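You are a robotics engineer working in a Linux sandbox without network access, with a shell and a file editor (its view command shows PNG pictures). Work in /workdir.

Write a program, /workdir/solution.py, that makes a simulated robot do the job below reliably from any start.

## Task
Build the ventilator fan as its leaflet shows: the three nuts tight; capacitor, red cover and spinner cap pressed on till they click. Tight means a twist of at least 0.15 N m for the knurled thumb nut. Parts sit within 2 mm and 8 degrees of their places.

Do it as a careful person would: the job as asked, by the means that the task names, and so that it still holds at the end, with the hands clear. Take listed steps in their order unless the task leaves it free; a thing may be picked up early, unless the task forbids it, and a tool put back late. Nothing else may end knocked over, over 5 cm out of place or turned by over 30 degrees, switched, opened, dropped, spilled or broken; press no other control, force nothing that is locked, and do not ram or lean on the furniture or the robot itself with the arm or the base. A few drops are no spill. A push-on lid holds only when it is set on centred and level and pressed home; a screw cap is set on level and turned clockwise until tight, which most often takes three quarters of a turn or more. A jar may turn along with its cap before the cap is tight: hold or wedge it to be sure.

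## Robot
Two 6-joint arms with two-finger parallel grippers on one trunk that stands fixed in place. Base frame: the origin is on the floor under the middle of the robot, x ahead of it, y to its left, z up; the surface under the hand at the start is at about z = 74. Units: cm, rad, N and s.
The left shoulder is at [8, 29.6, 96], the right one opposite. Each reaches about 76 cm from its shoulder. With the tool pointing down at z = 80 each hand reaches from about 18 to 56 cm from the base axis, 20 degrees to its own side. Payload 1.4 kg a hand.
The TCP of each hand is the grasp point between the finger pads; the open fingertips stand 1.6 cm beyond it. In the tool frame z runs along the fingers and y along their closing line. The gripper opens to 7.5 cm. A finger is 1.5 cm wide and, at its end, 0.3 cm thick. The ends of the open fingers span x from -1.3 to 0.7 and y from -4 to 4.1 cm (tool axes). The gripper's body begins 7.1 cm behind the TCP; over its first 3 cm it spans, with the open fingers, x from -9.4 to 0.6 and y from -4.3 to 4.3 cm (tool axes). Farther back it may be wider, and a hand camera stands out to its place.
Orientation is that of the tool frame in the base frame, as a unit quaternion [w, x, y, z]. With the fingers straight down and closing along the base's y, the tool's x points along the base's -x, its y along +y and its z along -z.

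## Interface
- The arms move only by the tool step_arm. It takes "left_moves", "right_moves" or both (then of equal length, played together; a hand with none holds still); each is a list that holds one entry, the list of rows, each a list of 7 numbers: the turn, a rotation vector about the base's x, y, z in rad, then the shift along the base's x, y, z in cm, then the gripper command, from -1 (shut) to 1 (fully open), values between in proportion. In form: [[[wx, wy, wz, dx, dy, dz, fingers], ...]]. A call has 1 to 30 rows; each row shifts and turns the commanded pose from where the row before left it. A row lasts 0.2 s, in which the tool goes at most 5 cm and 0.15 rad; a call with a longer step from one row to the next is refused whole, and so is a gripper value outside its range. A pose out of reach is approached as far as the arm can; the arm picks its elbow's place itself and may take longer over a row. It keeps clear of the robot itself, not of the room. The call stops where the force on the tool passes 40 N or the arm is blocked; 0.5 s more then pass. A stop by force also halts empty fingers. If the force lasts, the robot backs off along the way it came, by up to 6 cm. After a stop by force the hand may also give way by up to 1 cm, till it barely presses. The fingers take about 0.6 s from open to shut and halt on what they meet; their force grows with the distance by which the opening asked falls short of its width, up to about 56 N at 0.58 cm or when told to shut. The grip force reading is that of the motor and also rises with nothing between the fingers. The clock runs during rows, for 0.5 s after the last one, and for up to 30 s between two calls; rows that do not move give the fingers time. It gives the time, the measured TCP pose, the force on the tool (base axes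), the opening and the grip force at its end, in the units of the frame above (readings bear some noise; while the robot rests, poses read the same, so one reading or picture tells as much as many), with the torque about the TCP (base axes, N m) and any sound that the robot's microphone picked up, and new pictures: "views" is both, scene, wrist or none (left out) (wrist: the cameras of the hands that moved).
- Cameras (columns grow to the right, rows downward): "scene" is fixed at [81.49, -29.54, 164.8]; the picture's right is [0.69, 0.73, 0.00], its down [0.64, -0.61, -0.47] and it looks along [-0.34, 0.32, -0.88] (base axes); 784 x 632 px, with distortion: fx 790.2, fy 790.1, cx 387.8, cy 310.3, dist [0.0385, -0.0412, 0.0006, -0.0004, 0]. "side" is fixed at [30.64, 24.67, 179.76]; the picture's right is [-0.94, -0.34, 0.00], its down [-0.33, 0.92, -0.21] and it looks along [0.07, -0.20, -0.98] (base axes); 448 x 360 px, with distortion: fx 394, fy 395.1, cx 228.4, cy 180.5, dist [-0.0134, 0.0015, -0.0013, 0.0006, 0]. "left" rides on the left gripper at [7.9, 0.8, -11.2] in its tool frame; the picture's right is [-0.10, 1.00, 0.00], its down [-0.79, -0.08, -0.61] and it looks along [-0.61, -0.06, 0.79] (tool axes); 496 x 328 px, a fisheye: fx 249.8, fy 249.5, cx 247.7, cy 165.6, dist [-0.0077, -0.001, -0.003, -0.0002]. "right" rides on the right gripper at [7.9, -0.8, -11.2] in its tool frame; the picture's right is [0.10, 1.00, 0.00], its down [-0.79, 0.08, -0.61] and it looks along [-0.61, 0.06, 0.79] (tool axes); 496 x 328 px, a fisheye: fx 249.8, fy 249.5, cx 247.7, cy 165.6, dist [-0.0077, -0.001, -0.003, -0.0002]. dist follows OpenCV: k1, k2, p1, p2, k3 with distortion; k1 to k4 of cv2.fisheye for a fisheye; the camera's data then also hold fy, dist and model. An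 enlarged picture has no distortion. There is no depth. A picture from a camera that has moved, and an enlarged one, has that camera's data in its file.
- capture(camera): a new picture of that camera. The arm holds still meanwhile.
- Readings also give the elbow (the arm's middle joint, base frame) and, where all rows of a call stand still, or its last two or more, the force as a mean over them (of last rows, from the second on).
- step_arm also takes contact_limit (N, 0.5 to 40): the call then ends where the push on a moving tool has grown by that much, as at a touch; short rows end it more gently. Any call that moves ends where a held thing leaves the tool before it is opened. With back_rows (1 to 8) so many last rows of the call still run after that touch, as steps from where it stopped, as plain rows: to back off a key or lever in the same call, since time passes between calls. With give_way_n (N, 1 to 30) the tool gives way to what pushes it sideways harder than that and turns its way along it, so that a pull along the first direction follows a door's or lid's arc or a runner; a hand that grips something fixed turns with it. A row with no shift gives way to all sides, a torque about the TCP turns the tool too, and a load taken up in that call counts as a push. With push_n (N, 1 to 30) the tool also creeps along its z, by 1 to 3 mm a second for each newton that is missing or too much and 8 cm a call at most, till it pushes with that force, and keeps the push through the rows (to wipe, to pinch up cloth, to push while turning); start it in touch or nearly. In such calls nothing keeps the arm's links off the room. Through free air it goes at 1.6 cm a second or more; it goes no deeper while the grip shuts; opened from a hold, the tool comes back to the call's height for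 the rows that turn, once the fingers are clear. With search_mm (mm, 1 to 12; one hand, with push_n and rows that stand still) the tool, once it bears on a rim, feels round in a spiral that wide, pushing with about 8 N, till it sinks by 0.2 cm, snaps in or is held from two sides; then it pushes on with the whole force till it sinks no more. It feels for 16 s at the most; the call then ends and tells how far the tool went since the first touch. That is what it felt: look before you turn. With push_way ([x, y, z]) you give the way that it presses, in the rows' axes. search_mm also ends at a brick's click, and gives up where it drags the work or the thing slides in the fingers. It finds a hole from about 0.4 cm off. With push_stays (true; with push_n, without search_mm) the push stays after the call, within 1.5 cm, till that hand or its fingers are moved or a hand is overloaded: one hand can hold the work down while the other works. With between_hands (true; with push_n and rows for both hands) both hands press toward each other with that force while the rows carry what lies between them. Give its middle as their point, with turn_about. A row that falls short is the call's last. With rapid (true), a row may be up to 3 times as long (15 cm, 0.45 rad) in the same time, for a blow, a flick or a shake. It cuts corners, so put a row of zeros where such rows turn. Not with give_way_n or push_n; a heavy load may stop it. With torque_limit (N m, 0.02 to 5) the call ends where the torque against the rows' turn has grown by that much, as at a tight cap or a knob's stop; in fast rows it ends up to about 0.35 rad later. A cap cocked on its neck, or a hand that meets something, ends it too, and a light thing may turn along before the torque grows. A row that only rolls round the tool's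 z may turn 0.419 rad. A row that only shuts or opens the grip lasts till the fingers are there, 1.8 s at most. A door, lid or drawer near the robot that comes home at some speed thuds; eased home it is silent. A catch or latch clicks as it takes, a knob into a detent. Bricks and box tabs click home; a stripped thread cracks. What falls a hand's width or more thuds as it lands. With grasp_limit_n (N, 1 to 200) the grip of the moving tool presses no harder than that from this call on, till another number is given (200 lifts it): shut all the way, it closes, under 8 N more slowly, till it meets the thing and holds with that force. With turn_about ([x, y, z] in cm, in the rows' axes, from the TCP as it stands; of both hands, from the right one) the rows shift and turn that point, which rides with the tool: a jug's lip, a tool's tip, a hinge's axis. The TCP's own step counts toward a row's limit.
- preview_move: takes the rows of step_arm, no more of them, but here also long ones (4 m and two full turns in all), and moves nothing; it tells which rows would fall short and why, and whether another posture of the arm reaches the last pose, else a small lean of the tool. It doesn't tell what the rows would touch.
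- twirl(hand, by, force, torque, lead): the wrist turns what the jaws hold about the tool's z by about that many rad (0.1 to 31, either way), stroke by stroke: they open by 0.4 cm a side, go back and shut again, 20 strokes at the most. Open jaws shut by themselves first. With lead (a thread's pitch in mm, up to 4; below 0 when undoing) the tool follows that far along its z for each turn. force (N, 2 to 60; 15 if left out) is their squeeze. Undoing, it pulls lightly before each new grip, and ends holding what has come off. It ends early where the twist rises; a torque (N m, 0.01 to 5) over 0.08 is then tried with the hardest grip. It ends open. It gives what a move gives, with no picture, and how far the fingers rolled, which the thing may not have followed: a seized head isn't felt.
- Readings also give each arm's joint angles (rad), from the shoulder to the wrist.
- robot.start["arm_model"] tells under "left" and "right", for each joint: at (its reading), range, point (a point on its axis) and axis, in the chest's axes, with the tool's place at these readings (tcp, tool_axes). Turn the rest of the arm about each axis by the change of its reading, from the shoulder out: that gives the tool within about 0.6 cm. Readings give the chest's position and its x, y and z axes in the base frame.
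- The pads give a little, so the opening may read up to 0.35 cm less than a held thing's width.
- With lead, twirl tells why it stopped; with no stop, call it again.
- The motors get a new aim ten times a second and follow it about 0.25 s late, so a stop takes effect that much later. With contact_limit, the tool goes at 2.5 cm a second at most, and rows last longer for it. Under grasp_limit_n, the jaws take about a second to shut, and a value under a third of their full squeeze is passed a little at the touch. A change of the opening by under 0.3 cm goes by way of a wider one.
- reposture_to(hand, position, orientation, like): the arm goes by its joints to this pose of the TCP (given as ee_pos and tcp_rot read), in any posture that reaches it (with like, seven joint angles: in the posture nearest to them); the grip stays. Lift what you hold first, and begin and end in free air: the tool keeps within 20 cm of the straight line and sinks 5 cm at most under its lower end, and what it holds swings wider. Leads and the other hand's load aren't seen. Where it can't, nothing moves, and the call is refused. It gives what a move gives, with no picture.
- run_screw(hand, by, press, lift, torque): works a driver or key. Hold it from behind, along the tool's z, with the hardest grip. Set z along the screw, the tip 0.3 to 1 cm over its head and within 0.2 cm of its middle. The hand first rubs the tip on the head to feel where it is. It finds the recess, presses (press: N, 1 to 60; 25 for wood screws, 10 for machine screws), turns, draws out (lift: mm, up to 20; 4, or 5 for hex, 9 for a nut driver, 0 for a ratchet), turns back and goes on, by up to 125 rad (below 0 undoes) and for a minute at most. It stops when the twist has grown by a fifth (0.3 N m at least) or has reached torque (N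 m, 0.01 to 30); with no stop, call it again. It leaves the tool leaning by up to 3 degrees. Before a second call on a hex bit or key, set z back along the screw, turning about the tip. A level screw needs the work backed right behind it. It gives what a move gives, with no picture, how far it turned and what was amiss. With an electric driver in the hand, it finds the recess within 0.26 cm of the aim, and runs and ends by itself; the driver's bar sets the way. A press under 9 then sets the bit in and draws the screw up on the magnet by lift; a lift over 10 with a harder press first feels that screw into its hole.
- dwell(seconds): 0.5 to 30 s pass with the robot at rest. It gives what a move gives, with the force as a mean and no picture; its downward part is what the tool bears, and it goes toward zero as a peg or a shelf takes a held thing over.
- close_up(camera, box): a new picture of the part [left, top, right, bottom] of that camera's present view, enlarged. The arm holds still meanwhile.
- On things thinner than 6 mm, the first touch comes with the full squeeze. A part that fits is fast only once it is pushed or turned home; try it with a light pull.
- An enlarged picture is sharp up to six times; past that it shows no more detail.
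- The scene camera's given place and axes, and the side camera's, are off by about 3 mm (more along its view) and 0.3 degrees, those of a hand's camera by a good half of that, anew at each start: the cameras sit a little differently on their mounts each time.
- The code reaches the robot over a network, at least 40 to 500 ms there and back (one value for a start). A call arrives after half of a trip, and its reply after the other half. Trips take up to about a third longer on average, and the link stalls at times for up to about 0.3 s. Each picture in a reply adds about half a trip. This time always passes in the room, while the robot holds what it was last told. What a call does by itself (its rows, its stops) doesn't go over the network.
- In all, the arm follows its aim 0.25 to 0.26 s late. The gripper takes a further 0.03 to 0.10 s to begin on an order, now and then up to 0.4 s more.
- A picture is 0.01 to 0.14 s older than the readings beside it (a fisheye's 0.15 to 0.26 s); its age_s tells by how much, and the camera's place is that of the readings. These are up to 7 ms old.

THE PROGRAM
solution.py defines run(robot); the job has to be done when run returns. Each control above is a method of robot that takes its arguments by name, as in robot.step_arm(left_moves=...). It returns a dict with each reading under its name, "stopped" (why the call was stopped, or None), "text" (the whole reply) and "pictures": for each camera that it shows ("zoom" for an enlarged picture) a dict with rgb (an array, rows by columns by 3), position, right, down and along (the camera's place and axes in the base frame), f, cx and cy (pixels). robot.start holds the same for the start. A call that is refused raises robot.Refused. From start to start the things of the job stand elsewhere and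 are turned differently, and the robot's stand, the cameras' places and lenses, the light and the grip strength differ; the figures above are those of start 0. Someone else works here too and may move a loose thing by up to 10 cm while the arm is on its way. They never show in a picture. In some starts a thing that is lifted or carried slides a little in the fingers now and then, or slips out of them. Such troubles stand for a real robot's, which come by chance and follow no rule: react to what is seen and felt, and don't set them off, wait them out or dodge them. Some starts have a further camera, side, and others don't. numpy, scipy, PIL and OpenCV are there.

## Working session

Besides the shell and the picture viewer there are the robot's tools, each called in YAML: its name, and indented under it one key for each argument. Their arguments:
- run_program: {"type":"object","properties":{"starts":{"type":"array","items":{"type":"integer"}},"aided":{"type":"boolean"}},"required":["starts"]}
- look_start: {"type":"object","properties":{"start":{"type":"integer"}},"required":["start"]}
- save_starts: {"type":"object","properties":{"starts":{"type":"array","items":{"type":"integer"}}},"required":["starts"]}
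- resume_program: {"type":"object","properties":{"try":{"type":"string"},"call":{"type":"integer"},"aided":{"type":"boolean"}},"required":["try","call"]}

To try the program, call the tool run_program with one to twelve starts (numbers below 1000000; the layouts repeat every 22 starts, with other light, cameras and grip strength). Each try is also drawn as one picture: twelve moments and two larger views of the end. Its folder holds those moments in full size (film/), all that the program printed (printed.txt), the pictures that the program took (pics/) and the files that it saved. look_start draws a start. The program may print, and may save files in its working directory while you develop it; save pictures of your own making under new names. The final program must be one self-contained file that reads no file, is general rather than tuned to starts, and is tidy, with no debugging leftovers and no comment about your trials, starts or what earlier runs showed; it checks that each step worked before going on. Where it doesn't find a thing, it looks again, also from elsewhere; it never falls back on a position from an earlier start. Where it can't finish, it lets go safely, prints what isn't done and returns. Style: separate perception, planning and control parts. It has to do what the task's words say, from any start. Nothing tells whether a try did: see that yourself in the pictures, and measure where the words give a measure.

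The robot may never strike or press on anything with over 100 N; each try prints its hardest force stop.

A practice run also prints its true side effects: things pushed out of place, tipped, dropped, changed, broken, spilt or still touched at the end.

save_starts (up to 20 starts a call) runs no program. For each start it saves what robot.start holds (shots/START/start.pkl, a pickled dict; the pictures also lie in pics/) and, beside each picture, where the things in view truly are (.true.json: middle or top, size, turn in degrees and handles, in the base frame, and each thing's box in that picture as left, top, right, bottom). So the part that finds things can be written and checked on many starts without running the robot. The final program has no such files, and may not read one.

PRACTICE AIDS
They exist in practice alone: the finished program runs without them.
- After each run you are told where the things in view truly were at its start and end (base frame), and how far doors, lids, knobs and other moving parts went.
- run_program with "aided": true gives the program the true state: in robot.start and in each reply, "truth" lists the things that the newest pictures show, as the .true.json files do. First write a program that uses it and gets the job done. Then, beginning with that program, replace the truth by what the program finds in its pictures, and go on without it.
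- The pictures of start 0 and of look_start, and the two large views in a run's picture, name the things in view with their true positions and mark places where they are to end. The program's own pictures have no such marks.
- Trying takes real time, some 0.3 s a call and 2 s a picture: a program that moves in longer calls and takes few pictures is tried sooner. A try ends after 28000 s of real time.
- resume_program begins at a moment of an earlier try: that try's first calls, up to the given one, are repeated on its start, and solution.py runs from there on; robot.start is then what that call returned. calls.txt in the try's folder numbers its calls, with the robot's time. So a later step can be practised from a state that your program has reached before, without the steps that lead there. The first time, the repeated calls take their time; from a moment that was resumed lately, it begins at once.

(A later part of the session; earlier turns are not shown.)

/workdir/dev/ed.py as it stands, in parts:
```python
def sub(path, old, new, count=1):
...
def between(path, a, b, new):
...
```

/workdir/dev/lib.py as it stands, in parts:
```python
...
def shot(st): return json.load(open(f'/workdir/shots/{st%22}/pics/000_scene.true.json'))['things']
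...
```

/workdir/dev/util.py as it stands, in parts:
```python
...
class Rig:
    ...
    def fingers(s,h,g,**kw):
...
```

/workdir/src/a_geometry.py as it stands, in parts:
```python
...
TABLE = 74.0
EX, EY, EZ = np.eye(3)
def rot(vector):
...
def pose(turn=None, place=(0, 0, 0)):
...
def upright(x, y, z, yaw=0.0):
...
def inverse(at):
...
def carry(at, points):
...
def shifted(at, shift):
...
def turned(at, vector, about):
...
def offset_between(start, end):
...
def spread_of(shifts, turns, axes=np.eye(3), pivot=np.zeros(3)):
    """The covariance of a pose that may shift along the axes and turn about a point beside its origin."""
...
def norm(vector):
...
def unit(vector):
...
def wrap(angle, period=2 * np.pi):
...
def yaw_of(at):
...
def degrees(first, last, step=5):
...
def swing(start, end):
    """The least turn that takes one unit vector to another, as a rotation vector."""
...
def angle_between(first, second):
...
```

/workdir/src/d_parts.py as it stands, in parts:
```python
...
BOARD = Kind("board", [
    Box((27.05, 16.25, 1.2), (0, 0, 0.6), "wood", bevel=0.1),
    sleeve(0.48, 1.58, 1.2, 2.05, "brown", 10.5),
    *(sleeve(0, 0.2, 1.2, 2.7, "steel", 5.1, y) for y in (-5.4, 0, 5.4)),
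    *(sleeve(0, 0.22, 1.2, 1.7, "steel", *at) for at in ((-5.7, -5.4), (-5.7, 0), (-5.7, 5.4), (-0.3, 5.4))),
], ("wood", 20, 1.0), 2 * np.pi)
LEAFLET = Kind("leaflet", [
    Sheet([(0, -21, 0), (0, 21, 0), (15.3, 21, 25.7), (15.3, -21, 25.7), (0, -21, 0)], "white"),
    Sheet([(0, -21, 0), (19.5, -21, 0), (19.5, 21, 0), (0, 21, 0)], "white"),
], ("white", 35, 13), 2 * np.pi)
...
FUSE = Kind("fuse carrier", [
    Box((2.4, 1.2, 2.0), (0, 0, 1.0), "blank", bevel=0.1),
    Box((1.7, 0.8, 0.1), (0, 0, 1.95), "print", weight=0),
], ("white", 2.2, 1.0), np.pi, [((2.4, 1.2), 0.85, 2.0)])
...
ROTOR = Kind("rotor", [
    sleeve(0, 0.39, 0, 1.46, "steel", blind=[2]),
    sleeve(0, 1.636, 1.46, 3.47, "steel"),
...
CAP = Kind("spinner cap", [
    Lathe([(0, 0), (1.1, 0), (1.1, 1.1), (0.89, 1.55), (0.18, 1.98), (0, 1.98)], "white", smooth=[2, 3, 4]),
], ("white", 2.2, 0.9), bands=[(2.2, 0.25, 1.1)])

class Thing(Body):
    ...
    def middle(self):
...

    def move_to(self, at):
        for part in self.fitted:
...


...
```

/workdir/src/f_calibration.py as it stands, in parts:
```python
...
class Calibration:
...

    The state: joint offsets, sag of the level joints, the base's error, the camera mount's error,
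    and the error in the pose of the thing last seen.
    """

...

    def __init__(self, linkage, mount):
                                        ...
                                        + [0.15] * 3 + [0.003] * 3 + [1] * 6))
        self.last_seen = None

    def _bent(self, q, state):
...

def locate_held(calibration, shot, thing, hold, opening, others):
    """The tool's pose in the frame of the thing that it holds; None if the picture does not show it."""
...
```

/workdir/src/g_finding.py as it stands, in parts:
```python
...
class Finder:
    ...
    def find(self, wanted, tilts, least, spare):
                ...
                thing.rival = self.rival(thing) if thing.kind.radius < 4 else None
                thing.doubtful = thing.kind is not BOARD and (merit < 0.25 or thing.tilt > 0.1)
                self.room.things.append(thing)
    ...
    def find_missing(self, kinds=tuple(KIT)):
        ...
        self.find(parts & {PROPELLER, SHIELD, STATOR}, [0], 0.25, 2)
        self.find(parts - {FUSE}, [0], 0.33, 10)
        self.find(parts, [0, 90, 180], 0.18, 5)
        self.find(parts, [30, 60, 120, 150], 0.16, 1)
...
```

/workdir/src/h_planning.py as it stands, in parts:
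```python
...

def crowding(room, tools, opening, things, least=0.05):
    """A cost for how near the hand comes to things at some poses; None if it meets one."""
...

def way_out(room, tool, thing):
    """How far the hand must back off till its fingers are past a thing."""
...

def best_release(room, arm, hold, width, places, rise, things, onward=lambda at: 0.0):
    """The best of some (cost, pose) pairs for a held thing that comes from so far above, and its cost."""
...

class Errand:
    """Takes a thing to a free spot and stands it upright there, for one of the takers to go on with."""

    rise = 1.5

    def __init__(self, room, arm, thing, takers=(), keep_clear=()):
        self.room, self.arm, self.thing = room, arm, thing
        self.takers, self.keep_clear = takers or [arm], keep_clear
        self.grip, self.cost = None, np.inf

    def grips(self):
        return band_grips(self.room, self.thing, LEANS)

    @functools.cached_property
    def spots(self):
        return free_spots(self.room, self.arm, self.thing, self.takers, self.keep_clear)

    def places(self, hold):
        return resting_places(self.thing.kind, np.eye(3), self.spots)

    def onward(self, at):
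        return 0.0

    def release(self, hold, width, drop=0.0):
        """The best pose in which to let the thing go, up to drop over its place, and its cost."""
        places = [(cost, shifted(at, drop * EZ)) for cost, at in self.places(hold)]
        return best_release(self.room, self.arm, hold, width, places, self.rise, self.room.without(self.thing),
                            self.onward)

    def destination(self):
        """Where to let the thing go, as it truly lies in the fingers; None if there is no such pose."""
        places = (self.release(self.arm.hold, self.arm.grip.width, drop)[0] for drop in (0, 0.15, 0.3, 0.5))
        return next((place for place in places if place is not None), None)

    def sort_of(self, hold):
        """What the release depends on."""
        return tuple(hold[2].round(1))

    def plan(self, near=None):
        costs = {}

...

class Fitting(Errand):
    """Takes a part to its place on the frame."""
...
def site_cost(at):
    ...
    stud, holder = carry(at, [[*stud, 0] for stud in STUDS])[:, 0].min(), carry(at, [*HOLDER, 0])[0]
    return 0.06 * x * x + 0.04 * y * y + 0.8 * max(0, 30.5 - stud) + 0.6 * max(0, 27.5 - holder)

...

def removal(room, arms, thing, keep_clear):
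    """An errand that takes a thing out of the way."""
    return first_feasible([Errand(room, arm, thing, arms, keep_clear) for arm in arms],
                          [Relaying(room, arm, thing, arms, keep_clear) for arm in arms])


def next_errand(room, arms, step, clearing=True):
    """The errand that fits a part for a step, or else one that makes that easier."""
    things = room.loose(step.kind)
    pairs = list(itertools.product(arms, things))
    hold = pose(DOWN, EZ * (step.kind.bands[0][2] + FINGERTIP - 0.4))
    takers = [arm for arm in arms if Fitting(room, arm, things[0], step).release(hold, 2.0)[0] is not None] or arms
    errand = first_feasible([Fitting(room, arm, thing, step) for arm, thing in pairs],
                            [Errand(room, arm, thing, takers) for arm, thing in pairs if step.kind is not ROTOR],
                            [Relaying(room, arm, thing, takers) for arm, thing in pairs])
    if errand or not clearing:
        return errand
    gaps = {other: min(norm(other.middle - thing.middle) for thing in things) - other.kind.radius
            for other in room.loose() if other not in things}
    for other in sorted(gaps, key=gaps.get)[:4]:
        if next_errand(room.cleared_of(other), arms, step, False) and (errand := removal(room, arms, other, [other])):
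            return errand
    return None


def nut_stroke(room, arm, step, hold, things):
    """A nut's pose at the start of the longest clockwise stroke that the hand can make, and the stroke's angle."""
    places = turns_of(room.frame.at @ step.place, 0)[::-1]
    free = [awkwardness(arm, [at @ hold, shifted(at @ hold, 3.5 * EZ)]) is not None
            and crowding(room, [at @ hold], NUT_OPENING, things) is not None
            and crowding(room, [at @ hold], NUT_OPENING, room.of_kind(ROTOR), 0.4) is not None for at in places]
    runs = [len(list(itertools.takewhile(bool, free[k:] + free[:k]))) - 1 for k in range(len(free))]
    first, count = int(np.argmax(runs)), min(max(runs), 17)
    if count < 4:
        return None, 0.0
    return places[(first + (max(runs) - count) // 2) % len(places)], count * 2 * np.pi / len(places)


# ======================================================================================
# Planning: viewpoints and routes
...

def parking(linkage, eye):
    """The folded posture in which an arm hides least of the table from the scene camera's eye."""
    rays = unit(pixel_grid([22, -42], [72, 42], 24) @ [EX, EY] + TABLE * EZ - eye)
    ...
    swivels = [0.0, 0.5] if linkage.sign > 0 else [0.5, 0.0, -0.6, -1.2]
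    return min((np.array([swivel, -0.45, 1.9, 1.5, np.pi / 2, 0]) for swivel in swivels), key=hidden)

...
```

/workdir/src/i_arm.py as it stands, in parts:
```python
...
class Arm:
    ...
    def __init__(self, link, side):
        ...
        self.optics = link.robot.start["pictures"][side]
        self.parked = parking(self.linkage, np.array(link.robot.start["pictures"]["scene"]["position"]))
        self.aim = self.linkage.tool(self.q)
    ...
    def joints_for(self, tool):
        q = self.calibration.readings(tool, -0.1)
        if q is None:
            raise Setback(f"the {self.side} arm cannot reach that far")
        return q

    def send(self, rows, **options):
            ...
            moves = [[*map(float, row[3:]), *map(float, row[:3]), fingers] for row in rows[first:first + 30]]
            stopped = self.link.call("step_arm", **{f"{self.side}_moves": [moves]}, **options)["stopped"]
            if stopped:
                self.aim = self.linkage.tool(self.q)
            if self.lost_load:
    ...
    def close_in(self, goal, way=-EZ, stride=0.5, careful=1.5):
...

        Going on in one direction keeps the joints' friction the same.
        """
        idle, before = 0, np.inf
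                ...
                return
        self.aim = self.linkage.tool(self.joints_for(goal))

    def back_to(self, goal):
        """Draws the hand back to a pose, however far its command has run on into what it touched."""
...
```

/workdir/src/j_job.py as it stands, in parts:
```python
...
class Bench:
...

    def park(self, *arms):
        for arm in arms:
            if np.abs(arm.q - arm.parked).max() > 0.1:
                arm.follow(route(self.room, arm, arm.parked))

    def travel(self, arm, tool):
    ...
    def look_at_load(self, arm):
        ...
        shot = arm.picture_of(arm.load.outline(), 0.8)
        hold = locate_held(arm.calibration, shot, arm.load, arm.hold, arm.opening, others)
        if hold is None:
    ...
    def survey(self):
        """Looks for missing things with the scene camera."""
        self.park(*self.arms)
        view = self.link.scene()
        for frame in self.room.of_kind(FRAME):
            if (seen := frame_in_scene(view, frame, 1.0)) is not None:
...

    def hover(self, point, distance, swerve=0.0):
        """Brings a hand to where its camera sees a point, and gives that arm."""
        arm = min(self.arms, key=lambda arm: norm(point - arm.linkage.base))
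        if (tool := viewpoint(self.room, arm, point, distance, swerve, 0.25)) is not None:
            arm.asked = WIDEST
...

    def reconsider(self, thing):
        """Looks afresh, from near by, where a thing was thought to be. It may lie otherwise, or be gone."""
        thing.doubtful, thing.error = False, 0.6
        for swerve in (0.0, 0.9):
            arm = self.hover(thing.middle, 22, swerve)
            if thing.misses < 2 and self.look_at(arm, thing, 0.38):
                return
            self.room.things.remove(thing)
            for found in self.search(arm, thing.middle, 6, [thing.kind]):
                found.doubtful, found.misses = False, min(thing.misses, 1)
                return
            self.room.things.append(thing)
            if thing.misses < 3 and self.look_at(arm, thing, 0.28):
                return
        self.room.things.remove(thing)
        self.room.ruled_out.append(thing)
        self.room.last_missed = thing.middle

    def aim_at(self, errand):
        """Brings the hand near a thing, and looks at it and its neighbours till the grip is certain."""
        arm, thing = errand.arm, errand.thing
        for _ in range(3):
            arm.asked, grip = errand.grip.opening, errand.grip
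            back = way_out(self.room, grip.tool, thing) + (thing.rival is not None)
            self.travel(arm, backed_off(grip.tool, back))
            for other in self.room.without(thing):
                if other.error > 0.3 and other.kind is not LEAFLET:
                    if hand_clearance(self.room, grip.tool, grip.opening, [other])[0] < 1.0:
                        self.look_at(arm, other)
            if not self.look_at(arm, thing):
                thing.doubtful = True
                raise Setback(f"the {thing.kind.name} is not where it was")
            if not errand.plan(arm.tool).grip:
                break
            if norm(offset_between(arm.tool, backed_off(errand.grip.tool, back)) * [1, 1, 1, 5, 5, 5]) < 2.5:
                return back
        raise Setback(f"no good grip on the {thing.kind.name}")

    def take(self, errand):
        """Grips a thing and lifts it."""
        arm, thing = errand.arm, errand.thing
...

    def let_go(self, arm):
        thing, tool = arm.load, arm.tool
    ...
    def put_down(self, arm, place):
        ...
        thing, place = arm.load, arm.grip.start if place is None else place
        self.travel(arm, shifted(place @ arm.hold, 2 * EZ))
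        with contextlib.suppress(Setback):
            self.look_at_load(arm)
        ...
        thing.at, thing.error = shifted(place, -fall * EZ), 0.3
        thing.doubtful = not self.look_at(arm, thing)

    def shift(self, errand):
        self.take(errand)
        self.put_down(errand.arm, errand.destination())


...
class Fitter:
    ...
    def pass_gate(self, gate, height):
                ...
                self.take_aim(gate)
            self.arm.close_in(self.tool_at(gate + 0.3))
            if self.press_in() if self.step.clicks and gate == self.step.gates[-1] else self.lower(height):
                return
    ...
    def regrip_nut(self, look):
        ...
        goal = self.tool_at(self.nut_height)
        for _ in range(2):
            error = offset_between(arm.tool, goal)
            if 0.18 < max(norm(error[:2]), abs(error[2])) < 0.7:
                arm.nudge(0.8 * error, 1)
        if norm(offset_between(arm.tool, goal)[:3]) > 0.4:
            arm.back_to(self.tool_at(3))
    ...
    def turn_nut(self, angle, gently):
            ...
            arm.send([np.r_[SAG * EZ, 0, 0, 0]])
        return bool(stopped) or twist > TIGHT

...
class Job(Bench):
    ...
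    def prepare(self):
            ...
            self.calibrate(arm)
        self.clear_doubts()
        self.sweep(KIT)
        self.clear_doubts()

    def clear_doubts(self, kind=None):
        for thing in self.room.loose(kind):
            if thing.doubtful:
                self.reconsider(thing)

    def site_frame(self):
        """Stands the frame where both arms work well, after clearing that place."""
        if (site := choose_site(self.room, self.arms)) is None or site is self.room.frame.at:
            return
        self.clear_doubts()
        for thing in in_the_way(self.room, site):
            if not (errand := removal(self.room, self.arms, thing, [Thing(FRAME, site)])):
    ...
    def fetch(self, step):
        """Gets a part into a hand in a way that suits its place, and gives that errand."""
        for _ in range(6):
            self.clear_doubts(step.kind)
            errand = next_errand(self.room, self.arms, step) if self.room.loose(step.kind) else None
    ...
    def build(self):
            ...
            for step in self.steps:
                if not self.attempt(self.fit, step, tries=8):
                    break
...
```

```bash
cd /workdir && cp -r src src_v3 && cat dev/ed.py && sed -n 1,113p src/a_geometry.py | grep -E "^def |^[A-Z]+ ?[=,]" && cat > /tmp/e1.py <<'E'
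exec(open('dev/ed.py').read())
sub(D,'''    Lathe([(0, 0), (1.1, 0), (1.1, 1.1), (0.89, 1.55), (0.18, 1.98), (0, 1.98)], "white", smooth=[2, 3, 4]),
], ("white", 2.2, 0.9), bands=[(2.2, 0.25, 1.1)])''','''    Lathe([(0.3, 0.08), (0.38, 0), (1.1, 0), (1.1, 1.18), (0.92, 1.58), (0.42, 2.02), (0, 2.02), (0, 0.7), (0.3, 0.7)],
          "white", smooth=[0, 3, 4, 5], blind=[8]),
], ("white", 2.2, 0.9), bands=[(2.2, 0.25, 1.18)])''')

between(H,'def way_out(','def best_release(','''def way_out(room, tool, thing, way=None):
    """How far the hand must back off, against its fingers or another way, till they are past a thing."""
    way = tool[:3, 2] if way is None else way
    for distance in np.arange(2.0, 12, 0.5):
        if hand_clearance(room, shifted(tool, -distance * way), 0, [thing])[0] > 1.2:
            return distance
    return 12.0


def hidden_share(eye, thing, things):
    """How much of a thing the others hide from an eye."""
    sights = thing.middle + 0.8 * (thing.outline() - thing.middle)[::1 + len(thing.kind.outline) // 20] - eye
    near = [other for other in things if norm(other.middle - eye) < 20 + other.kind.radius]
    return np.mean(np.any([other.cast(eye, unit(sights))[0] < norm(sights) for other in near], 0))


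# ======================================================================================
# Planning: grips
# ======================================================================================

LEANS = degrees(-35, 55)


class Grip:
    """A way to hold a thing: hold is the tool's pose in the thing's frame at the pose start.

    The hand comes in along way, from the distance back. Before that it looks from higher by lift.
    """

    def __init__(self, start, hold, width, cost):
        self.start, self.hold, self.width, self.cost = start, hold, width, cost
        self.tool, self.opening = start @ hold, WIDEST
        self.way, self.back, self.lift = self.tool[:3, 2], 0.0, 0.0

    def before(self, distance):
        return shifted(self.tool, -distance * self.way)

    @property
    def lookout(self):
        return shifted(self.before(self.back), self.lift * EZ)


def closing_lines(at, width):
    """The level lines along which the fingers can close on a band, in its thing's frame, and the widths."""
    up = at[2, :3]
    if not np.isscalar(width):
        return [(sign * line, w) for line, w in zip((EX, EY), width) for sign in (1, -1) if abs(line @ up) < 0.35]
    if abs(up[2]) > 0.98:
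        return [(rot([0, 0, angle])[:, 1], width) for angle in degrees(0, 350, 10)]
    return [(sign * unit(np.cross(EZ, up)), width) for sign in (1, -1)]


def reaching(room, thing, at, turn, point, depth, width):
    """The hold whose fingertips go so far past a point of a thing, or as far as the ground lets them.

    Slanting fingers end in a corner, which has to come at least level with the point.
    """
    axes = at[:3, :3] @ turn
    sine, roll, cosine = np.abs(axes[2])
    floor = min(thing.outline()[:, 2].min(), room.support(thing.middle))
    beyond = min(depth, (carry(at, point)[2] - floor - 0.12 - 0.6 * sine - (width / 2 + 1) * roll) / cosine)
    ahead = (axes[:, 2] * [1, 1, 0]) @ at[:3, :3] * max(0, 0.75 * sine - beyond)
    return pose(turn, point + ahead - turn[:, 2] * (FINGERTIP - beyond))


def band_grips(room, thing, leans):
    """Grips round a thing's axis. Their lean is the tilt that the tool has when the thing is upright."""
    starts = [thing.at] + [thing.end_for_end()] * thing.kind.two_ended
    for at, (band, low, high) in itertools.product(starts, thing.kind.bands):
        for (line, width), lean in itertools.product(closing_lines(at, band), leans):
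            turn = tool_turn(np.arctan2(-line[0], line[1]), lean)
            slant = angle_between(at[:3, :3] @ turn[:, 2], -EZ)
            depth = np.clip((high - low) / 2, 0.25, 0.9)
            lowest = min(low + depth * max(0, np.cos(lean)) + 0.58 * abs(np.sin(lean)), high - 0.15)
            heights = [lowest] + [high - 0.45] * int(lean < -0.3 and high - lowest > 0.7)
            for height in heights if slant < 0.99 else []:
                hold = reaching(room, thing, at, turn, EZ * height, depth, width)
                yield Grip(at, hold, width, (abs(lean) + slant) / 2)


def plain_grips(room, thing):
    """Grips across a thing's thickest part, however it lies. On a round side they need not close level."""
    kind, axes = thing.kind, thing.at[:3, :3]
    lying, point = abs(axes[2, 2]) < 0.25, EZ * kind.patch[2]
    rolls = degrees(-30, 30, 10) if lying and not kind.period else [0.0]
    lines = [(line, np.ptp(kind.outline @ line), roll)
             for line, _ in closing_lines(thing.at, kind.bands[0][0]) for roll in rolls]
    if abs(axes[2, 2]) < 0.1 and kind.height < 5.5:
        lines, point = lines + [(EZ, kind.height, 0.0), (-EZ, kind.height, 0.0)], kind.middle
    for (line, width, roll), tilt in itertools.product(lines, LEANS):
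        x, y, _ = axes @ line
        turn = rot(roll * EZ) @ axes.T @ tool_turn(np.arctan2(-x, y), tilt)
        hold = reaching(room, thing, thing.at, turn, point, 0.7, width)
        if width < WIDEST - 0.6 and (carry(hold, FINGERTIP * EZ) - point) @ turn[:, 2] > 0.15 * abs(roll):
            yield Grip(thing.at, hold, width, abs(tilt) + 2 * abs(roll))


def reach_cost(arm, thing, grip, near=None):
    """A cost for reaching a grip. Each miss asks for more reach to spare; near is a tool pose to keep close to."""
    spare = 0.3 * min(thing.misses, 3) * unit((thing.middle - arm.linkage.base) * [1, 1, 0])
    cost = awkwardness(arm, [shifted(grip.tool, spare), shifted(grip.tool, 1.5 * EZ), grip.before(4)])
    change = 0 if near is None or cost is None else 2 * norm(offset_between(near, grip.tool)[3:])
    return None if cost is None else cost + grip.cost + change


def entry_cost(room, thing, grip):
    """A cost for getting the fingers round a thing. It chooses how far they open for that."""
    if hand_clearance(room, grip.tool, grip.width + 0.4, [thing])[0] < 0:
        return None
    way_in = [grip.before(distance) for distance in (0, 1.5, 3)]
    for spare, extra in ((1.6, 0.0), (1.0, 0.4), (0.6, 1.0)):
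        grip.opening = min(grip.width + spare, WIDEST)
        cost = crowding(room, way_in, grip.opening, room.without(thing), 0.08 + 0.1 * min(thing.misses, 2))
        if cost is not None:
            return cost + extra
    return None


def lookout_cost(room, arm, thing, grip):
    """A cost for seeing a thing before the fingers go in. It chooses where the hand waits for that."""
    grip.back = way_out(room, grip.tool, thing, grip.way) + (thing.rival is not None)
    low = TABLE + 5 - (grip.before(grip.back) @ arm.calibration.lens())[2, 3]
    for lift in np.arange(np.clip(low, 0, 2.5), 5.1, 1.25):
        grip.lift = lift
        hidden = hidden_share((grip.lookout @ arm.calibration.lens())[:3, 3], thing, room.without(thing))
        if hidden < 0.25:
            break
    if hidden > 0.6 or arm.calibration.readings(grip.lookout) is None:
        return None
    return 0.3 * grip.lift + 2 * max(0, hidden - 0.25)


def best_grip(room, arm, thing, grips, onward=lambda grip: 0.0, near=None):
    """The best grip with which an arm can lift a thing, and its cost."""
    if norm((thing.middle - arm.linkage.base)[:2]) > 74:
        return None, np.inf
    return cheapest(grips, lambda grip: reach_cost(arm, thing, grip, near), functools.partial(entry_cost, room, thing),
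                    functools.partial(lookout_cost, room, arm, thing), onward)


# ======================================================================================
# Planning: errands, in each of which an arm brings a thing elsewhere
# ======================================================================================

SITE = np.array([33.0, 0.0])
NUT_OPENING = 3.4


''')
sub(H,'''def crowding(room, tools, opening, things, least=0.05):''','''def crowding(room, tools, opening, things, least=0.05):''')

between(H,'class Errand:','class Fitting(','''class Errand:
    """Takes a thing to a free spot and stands it upright there, for one of the takers to go on with.

    sequel makes the errand that has to be possible from there.
    """

    rise = 1.5

    def __init__(self, room, arm, thing, takers=(), keep_clear=(), sequel=None):
        self.room, self.arm, self.thing = room, arm, thing
        self.takers, self.keep_clear, self.sequel = takers or [arm], keep_clear, sequel
        self.grip, self.cost, self.prospects = None, np.inf, {}

    def grips(self):
        return band_grips(self.room, self.thing, LEANS)

    @functools.cached_property
    def spots(self):
        return free_spots(self.room, self.arm, self.thing, self.takers, self.keep_clear)

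    def places(self, hold):
        return resting_places(self.thing.kind, np.eye(3), self.spots)

    def onward(self, at):
        """A cost for going on from a pose; None if the sequel is not possible from there."""
        if not self.sequel:
            return 0.0
        left, room = Thing(self.thing.kind, at), self.room.cleared_of(self.thing)
        yaw = yaw_of(at) % left.kind.period if left.kind.period and abs(at[2, 2]) > 0.9 else 0
        key = tuple(np.r_[left.middle[:2], 4 * at[:2, 2], 4 * yaw].round())
        if key not in self.prospects:
            self.prospects[key] = min(self.sequel(room, arm, left).plan().cost for arm in self.takers)
        return 0.3 * self.prospects[key] if np.isfinite(self.prospects[key]) else None

    def release(self, hold, width, drop=0.0, onward=None):
        """The best pose in which to let the thing go, up to drop over its place, and its cost."""
        places = [(cost, shifted(at, drop * EZ)) for cost, at in self.places(hold)]
        return best_release(self.room, self.arm, hold, width, places, self.rise, self.room.without(self.thing),
                            onward or self.onward)

    def destination(self):
        """Where to let the thing go, as it truly lies in the fingers; None if there is no such pose."""
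        places = (self.release(self.arm.hold, self.arm.grip.width, drop, onward)[0]
                  for onward in (self.onward, lambda at: 0.0) for drop in (0, 0.15, 0.3, 0.5))
        return next((place for place in places if place is not None), None)

    def sort_of(self, hold):
        """What the release depends on."""
        return tuple(hold[2].round(1))

    def plan(self, near=None):
        costs = {}

        def release_cost(grip):
            key = grip.width, self.sort_of(grip.hold)
            if key not in costs:
                costs[key] = self.release(grip.hold, grip.width)[1]
            return costs[key] if np.isfinite(costs[key]) else None

        self.grip, self.cost = best_grip(self.room, self.arm, self.thing, self.grips(), release_cost, near)
        self.cost += self.thing.misses
        return self


class Moving(Errand):
    """Takes a thing to a free spot and leaves it lying as it does."""

    def grips(self):
        return plain_grips(self.room, self.thing)

    def places(self, hold):
        return resting_places(self.thing.kind, self.thing.at[:3, :3], self.spots)

    def sort_of(self, hold):
        return tuple((self.thing.at @ hold)[2].round(1))


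class Tipping(Moving):
    """Takes a thing that stands on its head to a free spot and lays it on its side."""

    def places(self, hold):
        upended = rot(swing(self.thing.at[:3, 2], -EZ)) @ self.thing.at[:3, :3]
        return [place for sign in (1, -1)
                for place in resting_places(self.thing.kind, upended @ rot(sign * np.pi / 2 * hold[:3, 1]), self.spots)]


class Raking(Errand):
    """Drags a low thing a few cm with the fingertips, to where the fingers can get round it."""

    LENGTH = 4.5

    def grips(self):
        """The fingers come down behind the thing, as a fork or shut; far out they lie on their side."""
        thing, width = self.thing, 2 * min(self.thing.kind.radius, self.thing.kind.height)
        ground, corners = self.room.support(thing.middle), thing.outline() - thing.middle
        shapes = [(tilt, 0.0, opening) for tilt in degrees(0, 50, 10) for opening in (0.5 * width, 0.0)]
        shapes += [(tilt, roll, 0.0) for tilt in degrees(54, 70, 4) for roll in degrees(-90, 90, 30) if abs(roll) > 0.1]
        for (tilt, roll, opening), heading in itertools.product(shapes, degrees(0, 350, 10)):
            turn = tool_turn(heading, tilt) @ rot(roll * EZ)
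            tips = np.array([(x, y, FINGERTIP) for x in (-0.55, 0.6) for y in (-0.22, 0.22)]) @ turn.T
            low = tips[tips[:, 2] < tips[:, 2].min() + 0.05].mean(0) if tilt else turn @ [0.6, 0, FINGERTIP]
            for skew in (0.0, 0.35, -0.35):
                way = -rot((heading + skew) * EZ)[:, 0]
                tip = np.r_[(thing.middle - way * (0.6 - (corners @ way).min()))[:2], ground + 0.15]
                grip = Grip(np.eye(4), pose(turn, tip - low), 0.0, tilt + abs(skew) + 0.7 * (opening == 0))
                grip.opening, grip.way, grip.stroke = opening, -EZ, self.LENGTH * way
                yield grip

    def stroke_cost(self, grip):
        room, thing, others = self.room, self.thing, self.room.without(self.thing)
        gaps = [load_clearance(room, thing.kind, shifted(thing.at, part * grip.stroke + 0.35 * EZ), others)
                for part in (0, 0.33, 0.67, 1)]
        blocked = min(gaps) < min(gaps[0], 0.1) - 0.1 or gaps[-1] < 0.1
        if blocked or room.support(thing.middle + 1.2 * grip.stroke) != room.support(thing.middle):
            return None
        tools = [shifted(grip.tool, part * grip.stroke + rise * EZ) for part in (0, 0.5, 1) for rise in (0, 2)]
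        return None if awkwardness(self.arm, tools[-2:]) is None else crowding(room, tools, grip.opening, others)

    def outlook(self, grip):
        """A cost for taking the thing after a stroke or, if that is still not possible, for its distance."""
        key = tuple(grip.stroke.round(1))
        if key not in self.prospects:
            left, room = Thing(self.thing.kind, shifted(self.thing.at, grip.stroke)), self.room.cleared_of(self.thing)
            self.prospects[key] = min(min(best_grip(room, arm, left, plain_grips(room, left))[1],
                                          0.15 * norm(left.middle - arm.linkage.base)) for arm in self.takers)
        return self.prospects[key]

    def plan(self, near=None):
        low = self.thing.outline()[:, 2].max() < self.room.support(self.thing.middle) + 2.9
        self.grip, self.cost = cheapest(
            self.grips() if low else [], lambda grip: reach_cost(self.arm, Thing(self.thing.kind, self.thing.at), grip, near),
            self.stroke_cost, functools.partial(lookout_cost, self.room, self.arm, self.thing), self.outlook)
        return self


''')

sub(H,'return 0.06 * x * x + 0.04 * y * y +','return 0.1 * x * x + 0.06 * y * y +')
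between(H,'def removal(','def nut_stroke(','''def removal(room, arms, thing, keep_clear):
    """An errand that takes a thing out of the way."""
    return first_feasible([Errand(room, arm, thing, arms, keep_clear) for arm in arms],
                          [Moving(room, arm, thing, arms, keep_clear) for arm in arms])


def ways_on(room, arm, thing, step, takers):
    """The errands that bring a thing nearer to its place, the most direct one first."""
    fitting, tipping = functools.partial(Fitting, step=step), functools.partial(Tipping, sequel=Errand)
    standing = [] if thing.kind is ROTOR else [Errand(room, arm, thing, takers, sequel=fitting)]
    if thing.tilt > 2.3 and not thing.kind.two_ended:
        others = [Tipping(room, arm, thing, takers, sequel=Errand), Moving(room, arm, thing, takers, sequel=tipping)]
    elif abs(thing.at[2, 2]) < 0.25:
        others = [Moving(room, arm, thing, takers, sequel=Errand if standing else fitting)]
    else:
        others = []
    return [fitting(room, arm, thing), *standing, *others]


def next_errand(room, arms, step, roundabout=True):
    """The errand that fits a part for a step, or else one that makes that easier."""
    things = room.loose(step.kind)
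    hold = pose(DOWN, EZ * (step.kind.bands[0][2] + FINGERTIP - 0.4))
    takers = [arm for arm in arms if Fitting(room, arm, things[0], step).release(hold, 2.0)[0] is not None] or arms
    ways = [ways_on(room, arm, thing, step, takers) for arm in arms for thing in things]
    errand = first_feasible(*([way[k] for way in ways if k < len(way)] for k in range(4)))
    if errand or not roundabout:
        return errand
    gaps = {other: min(norm(other.middle - thing.middle) for thing in things) - other.kind.radius
            for other in room.loose() if other not in things}
    neighbours = sorted((other for other in gaps if gaps[other] < 14), key=gaps.get)[:4]
    for other in neighbours:
        if next_errand(room.cleared_of(other), arms, step, False) and (errand := removal(room, arms, other, [other])):
            return errand
    raking = first_feasible([Raking(room, arm, thing, arms) for arm in arms for thing in things])
    return raking or next(filter(None, (removal(room, arms, other, [other]) for other in neighbours)), None)


''')
sub(H,'''def parking(linkage, eye):
    """The folded posture''','''def folded(swivel):
    return np.array([swivel, -0.45, 1.9, 1.5, np.pi / 2, 0])


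def out_of_view(linkage, eye):
    """The folded posture''')
sub(H,"return min((np.array([swivel, -0.45, 1.9, 1.5, np.pi / 2, 0]) for swivel in swivels), key=hidden)","return min(map(folded, swivels), key=hidden)")
sub(D,'''    def move_to(self, at):''','''    def end_for_end(self):
        """The pose in which the thing would lie the other way round."""
        across = EY if abs(self.at[2, 1]) > 0.7 else EX
        return self.at @ turned(np.eye(4), np.pi * across, self.kind.middle)

    def move_to(self, at):''')
E
python /tmp/e1.py && grep -n "flipped" src/*
```

```text
def sub(path, old, new, count=1):
    path='/workdir/src/'+path if '/' not in path else path
    s=open(path).read(); assert old in s,(path,old); open(path,'w').write(s.replace(old,new,count))
def between(path, a, b, new):
    path='/workdir/src/'+path if '/' not in path else path
    s=open(path).read(); i=s.index(a); j=s.index(b,i) if b else len(s); open(path,'w').write(s[:i]+new+s[j:])
G,H,I,J,D,F,E_='g_finding.py','h_planning.py','i_arm.py','j_job.py','d_parts.py','f_calibration.py','e_fitting.py'
TABLE = 74.0
EX, EY, EZ = np.eye(3)
def rot(vector):
def rotvec(matrix):
def pose(turn=None, place=(0, 0, 0)):
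def upright(x, y, z, yaw=0.0):
def inverse(at):
def carry(at, points):
def shifted(at, shift):
def turned(at, vector, about):
def nudged(at, offset):
def offset_between(start, end):
def spread_of(shifts, turns, axes=np.eye(3), pivot=np.zeros(3)):
def norm(vector):
def unit(vector):
def wrap(angle, period=2 * np.pi):
def yaw_of(at):
def degrees(first, last, step=5):
def swing(start, end):
def angle_between(first, second):
```

```bash
cd /workdir && cat > /tmp/e2.py <<'E'
exec(open('dev/ed.py').read())
sub(H,'''def reach_cost(arm, thing, grip, near=None):
    """A cost for reaching a grip. Each miss asks for more reach to spare; near is a tool pose to keep close to."""
    spare = 0.3 * min(thing.misses, 3) * unit((thing.middle - arm.linkage.base) * [1, 1, 0])
    cost = awkwardness(arm, [shifted(grip.tool, spare), shifted(grip.tool, 1.5 * EZ), grip.before(4)])''','''def reach_cost(arm, near, spare, grip):
    """A cost for reaching a grip with some cm to spare; near is a tool pose to keep close to."""
    outward = unit((grip.tool[:3, 3] - arm.linkage.base) * [1, 1, 0])
    cost = awkwardness(arm, [shifted(grip.tool, spare * outward), shifted(grip.tool, 1.5 * EZ), grip.before(4)])''')
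sub(H,'''    """The best grip with which an arm can lift a thing, and its cost."""''','''    """The best grip with which an arm can lift a thing, and its cost. Each miss asks for wider margins."""''')
sub(H,'''    return cheapest(grips, lambda grip: reach_cost(arm, thing, grip, near), functools.partial(entry_cost, room, thing),
                    functools.partial(lookout_cost, room, arm, thing), onward)''','''    return cheapest(grips, partial(reach_cost, arm, near, 0.4 * min(thing.misses, 3)), partial(entry_cost, room, thing),
                    partial(lookout_cost, room, arm, thing), onward)''')
sub(H,'''        self.grip, self.cost = cheapest(
            self.grips() if low else [], lambda grip: reach_cost(self.arm, Thing(self.thing.kind, self.thing.at), grip, near),
            self.stroke_cost, functools.partial(lookout_cost, self.room, self.arm, self.thing), self.outlook)''','''        self.grip, self.cost = cheapest(self.grips() if low else [], partial(reach_cost, self.arm, near, 0),
                                        self.stroke_cost, partial(lookout_cost, self.room, self.arm, self.thing),
                                        self.outlook)''')
sub(H,'functools.partial(','partial(',99)
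s=open('src/a_geometry.py').read()
print(s[:900])

sub(I,'''        self.parked = parking(self.linkage, np.array(link.robot.start["pictures"]["scene"]["position"]))''',
'''        self.parked = folded(0.0 if side == "left" else -0.3)
        self.out_of_view = out_of_view(self.linkage, np.array(link.robot.start["pictures"]["scene"]["position"]))''')
sub(I,'''        q = self.calibration.readings(tool, -0.1)
        if q is None:
            raise Setback(f"the {self.side} arm cannot reach that far")
        return q
''','''        """The joint readings for a pose or, if that is just too far, for one a little nearer."""
        inward = unit(self.linkage.base - tool[:3, 3])
        for pull in np.arange(0, 2, 0.15):
            if (q := self.calibration.readings(shifted(tool, pull * inward), -0.1)) is not None:
                return q
        raise Setback(f"the {self.side} arm cannot reach that far")
''')
sub(I,'''            stopped = self.link.call("step_arm", **{f"{self.side}_moves": [moves]}, **options)["stopped"]
            if stopped:
''','''            reply = self.link.call("step_arm", **{f"{self.side}_moves": [moves]}, **options)
            stopped = reply["stopped"]
            if stopped or "out of reach" in reply["text"]:
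''')
sub(I,'''        Going on in one direction keeps the joints' friction the same.
''','''        Going on in one direction keeps the joints' friction the same. It gives how far off the hand ends.
''')
sub(I,'''                return
        self.aim = self.linkage.tool(self.joints_for(goal))
''','''                return np.inf
        self.aim = self.linkage.tool(self.joints_for(goal))
        return norm(offset_between(self.tool, goal)[:3])
''')

sub(F,'''        self.last_seen = None
''','''        self.last_seen, self.midlines = None, []
''')
sub(F,'''    and the error in the pose of the thing last seen.
''','''    and the error in the pose of the thing last seen. midlines are the places along the tool's y at which
    held things have shown the middle between the fingers to be.
''')
between(F,'def locate_held(',None,'''def locate_held(calibration, shot, thing, hold, centre, opening, others):
    """The tool's pose in the frame of the thing that it holds; None if the picture does not show it.

    centre is a point of the thing that lies midway between the fingers. The shaded side of a white thing
    looks like a finger, so such a thing is taken to lie where others did.
    """
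    tool, white = calibration.tool(shot[1]), thing.kind.patch[0] == "white"
    expected = tool @ inverse(hold)
    expected = shifted(expected, tool[:3, 1] * (np.median(calibration.midlines or 0) - carry(inverse(hold), centre)[1]))
    pinch, across = carry(tool, EZ) - expected[:3, 3], 0.003 if white and calibration.midlines else 0.1
    fits = []
    for slide in (1, 3.5):
        spread = spread_of([0.15 * slide, across, 0.15 * slide], [0.01, 0.06 * slide, 0.01], tool[:3, :3], pinch)
        fits.append(sight(calibration, shot, Body(thing.solids, expected), spread, opening, others))
        if fits[0].score > 0.35:
            break
    fit = fits[-1] if fits[-1].score > 1.25 * fits[0].score else fits[0]
    if fit.score > 0.3 and not white:
        calibration.midlines.append(carry(inverse(tool) @ fit.at, centre)[1])
    return inverse(fit.at) @ tool if fit.score > 0.17 else None


''')

sub(G,'''        self.find(parts - {FUSE}, [0], 0.33, 10)
''','''        if not self.hiding:
            self.find(parts - {FUSE, CAP}, [0], 0.33, 10)
''')
sub(G,'''thing.doubtful = thing.kind is not BOARD and (merit < 0.25 or thing.tilt > 0.1)''','''thing.doubtful = thing.kind is not BOARD and (merit < 0.25 or thing.tilt > 0.1 or thing.kind is CAP)''')

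sub(J,'''    def park(self, *arms):
        for arm in arms:
            if np.abs(arm.q - arm.parked).max() > 0.1:
                arm.follow(route(self.room, arm, arm.parked))
''','''    def fold(self, arm, posture):
        if np.abs(arm.q - posture).max() > 0.1:
            arm.follow(route(self.room, arm, posture))

    def park(self, *arms):
        for arm in arms:
            self.fold(arm, arm.parked)

    def scene(self):
        """The scene camera's view, with the arms out of its way."""
        for arm in sorted(self.arms, key=lambda arm: arm.tool[2, 3]):
            self.fold(arm, arm.out_of_view)
        return self.link.scene()
''')
sub(J,'''        hold = locate_held(arm.calibration, shot, arm.load, arm.hold, arm.opening, others)''','''        hold = locate_held(arm.calibration, shot, arm.load, arm.hold, arm.grip.hold[:3, 3], arm.opening, others)''')
sub(J,'''        self.park(*self.arms)
        view = self.link.scene()
''','''        view = self.scene()
''')
sub(J,'''                self.park(*self.arms)
                if (at := frame_in_scene(self.link.scene(), frames[0], 5)) is not None:''','''                if (at := frame_in_scene(self.scene(), frames[0], 5)) is not None:''')
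between(J,'    def reconsider(','    def let_go(','''    def reconsider(self, thing):
        """Looks afresh, from near by, where a thing was thought to be. It may lie otherwise, or be gone."""
        thing.doubtful, thing.error = False, 0.6
        for look in range(2):
            arm = self.hover(thing.middle, 22, self.swerve_for(thing) + 0.9 * look)
            self.room.things.remove(thing)
            found = self.search(arm, thing.middle, 3 + thing.kind.radius + thing.kind.height / 2, [thing.kind])
            if not found and thing.misses < 3 and self.look_at(arm, thing, 0.3):
                found = [thing]
                self.room.things.append(thing)
            for other in found or self.search(arm, thing.middle, 13, [thing.kind]):
                moved = norm(other.middle - thing.middle) > 1.5
                other.doubtful, other.misses = moved and other.doubtful, 0 if moved else thing.misses
                return
            self.room.things.append(thing)
        self.room.things.remove(thing)
        self.room.ruled_out.append(thing)
        self.room.last_missed = thing.middle

    def swerve_for(self, thing):
        """A thing that lies on its side is best seen from one of its ends."""
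        way, axis = thing.middle - self.nearest_arm(thing.middle).linkage.base, thing.at[:3, 2]
        swerve = wrap(np.arctan2(axis[1], axis[0]) - np.arctan2(way[1], way[0]), np.pi)
        return np.clip(swerve, -1, 1) if thing.kind is FUSE and abs(axis[2]) < 0.5 else 0.0

    def missed(self, thing, why):
        thing.misses += 1
        return Setback(why)

    def aim_at(self, errand):
        """Brings the hand near a thing, and looks at it and its neighbours till the grip is certain."""
        arm, thing = errand.arm, errand.thing
        for _ in range(3):
            arm.asked, grip = errand.grip.opening, errand.grip
            self.travel(arm, grip.lookout)
            for other in self.room.without(thing, *self.room.of_kind(LEAFLET)):
                if hand_clearance(self.room, grip.tool, grip.opening, [other])[0] < 0.3 + other.error:
                    self.look_at(arm, other)
            if not self.look_at(arm, thing):
                thing.doubtful = True
                raise self.missed(thing, f"the {thing.kind.name} is not where it was")
            if not errand.plan(arm.tool).grip:
                break
            if norm(offset_between(arm.tool, errand.grip.lookout) * [1, 1, 0.5, 5, 5, 5]) < 2.5:
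                return
        raise self.missed(thing, f"no good grip on the {thing.kind.name}")

    def reach_in(self, errand):
        """Brings the fingers to a grip. Where they only just clear the ground, they go on till they touch it."""
        self.aim_at(errand)
        arm, thing, grip = errand.arm, errand.thing, errand.grip
        arm.asked = grip.opening
        error = offset_between(arm.tool, grip.tool)
        if norm(np.cross(error[:3], grip.way)) > 0.6 or norm(error[3:]) > 0.08:
            arm.glide(grip.before(grip.back), rest=1)
        gap = gripper_body(grip.tool, grip.opening).outline()[:, 2].min() - self.room.support(thing.middle)
        if arm.close_in(shifted(grip.tool, -0.15 * EZ * (gap < 0.2)), grip.way, careful=1.0) > 0.6:
            arm.back_to(grip.before(grip.back))
            thing.error = 0.6
            raise self.missed(thing, f"the fingers do not get to the {thing.kind.name}")

    def take(self, errand):
        """Grips a thing and lifts it."""
        self.reach_in(errand)
        arm, thing, grip, tool = errand.arm, errand.thing, errand.grip, errand.arm.tool
        arm.set_fingers(0)
        if abs(arm.opening - grip.width + 0.1) > 0.35:
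            arm.set_fingers(grip.opening)
            arm.back_to(grip.before(grip.back))
            thing.doubtful = True
            raise self.missed(thing, f"the fingers missed the {thing.kind.name}")
        arm.load, arm.hold, arm.grip = thing, inverse(grip.start) @ tool, grip
        arm.back_to(shifted(tool, (way_up(self.room, thing) + grip.lift) * EZ))
        thing.misses += 1
        self.look_at_load(arm)
        thing.misses = 0

    def rake(self, errand):
        self.reach_in(errand)
        arm, thing, grip = errand.arm, errand.thing, errand.grip
        arm.glide(shifted(grip.tool, grip.stroke - 0.3 * EZ), 2.5, rest=1)
        arm.back_to(shifted(grip.before(grip.back), 0.9 * grip.stroke))
        thing.at, thing.doubtful, thing.misses = shifted(thing.at, grip.stroke), True, 0

''')
sub(J,'''    def hover(self, point, distance, swerve=0.0):
        """Brings a hand to where its camera sees a point, and gives that arm."""
        arm = min(self.arms, key=lambda arm: norm(point - arm.linkage.base))
''','''    def nearest_arm(self, point):
        return min(self.arms, key=lambda arm: norm(point - arm.linkage.base))

    def hover(self, point, distance, swerve=0.0):
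        """Brings a hand to where its camera sees a point, and gives that arm."""
        arm = self.nearest_arm(point)
''')
sub(J,'''        thing.doubtful = not self.look_at(arm, thing)

    def shift(self, errand):
        self.take(errand)
        self.put_down(errand.arm, errand.destination())
''','''        thing.doubtful = not self.look_at(arm, thing) or turned_over and not thing.kind.two_ended

    def shift(self, errand):
        if isinstance(errand, Raking):
            self.rake(errand)
        else:
            self.take(errand)
            self.put_down(errand.arm, errand.destination())
''')
sub(J,'''        self.travel(arm, shifted(place @ arm.hold, 2 * EZ))
''','''        turned_over = angle_between(place[:3, 2], arm.grip.start[:3, 2]) > 0.5 and abs(place[2, 2]) > 0.9
        self.travel(arm, shifted(place @ arm.hold, 2 * EZ))
''')
sub(J,'''            self.arm.close_in(self.tool_at(gate + 0.3))
''','''            if self.arm.close_in(self.tool_at(gate + 0.3)) > 1.2:
                break
''')
sub(J,"return bool(stopped) or twist > TIGHT","return bool(stopped) or twist > TIGHT + 0.04")
sub(J,'''        for _ in range(6):
            self.clear_doubts(step.kind)''','''        for _ in range(9):
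            self.clear_doubts(step.kind)''')
sub(J,'''        for thing in self.room.loose(kind):
            if thing.doubtful:
                self.reconsider(thing)
''','''        for _ in range(2):
            for thing in self.room.loose(kind):
                if thing.doubtful:
                    self.reconsider(thing)
''')
sub(J,'''        if (site := choose_site(self.room, self.arms)) is None or site is self.room.frame.at:
            return
        self.clear_doubts()
''','''        self.clear_doubts()
        if (site := choose_site(self.room, self.arms)) is None or site is self.room.frame.at:
            return
''')
sub(J,'step, tries=8','step, tries=10')
E
python /tmp/e2.py
```

```text
"""Builds the ventilator fan that the leaflet shows.

Units are cm, rad, N and s. A pose is a 4 x 4 matrix. The file has four parts: models of the
robot and the things, perception, planning, and control.
"""
import contextlib
import copy
import functools
import heapq
import itertools

import cv2
import numpy as np
from scipy.spatial import ConvexHull
from scipy.spatial.transform import Rotation

cv2.setNumThreads(1)

# ======================================================================================
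# Geometry
# ======================================================================================

TABLE = 74.0
EX, EY, EZ = np.eye(3)


def rot(vector):
    return cv2.Rodrigues(np.asarray(vector, float))[0]


def rotvec(matrix):
    skew = 0.5 * np.array([matrix[2, 1] - matrix[1, 2], matrix[0, 2] - matrix[2, 0], matrix[1, 0] - matrix[0, 1]])
    cosine = (np.trace(matrix[:3, :3]) - 1
```

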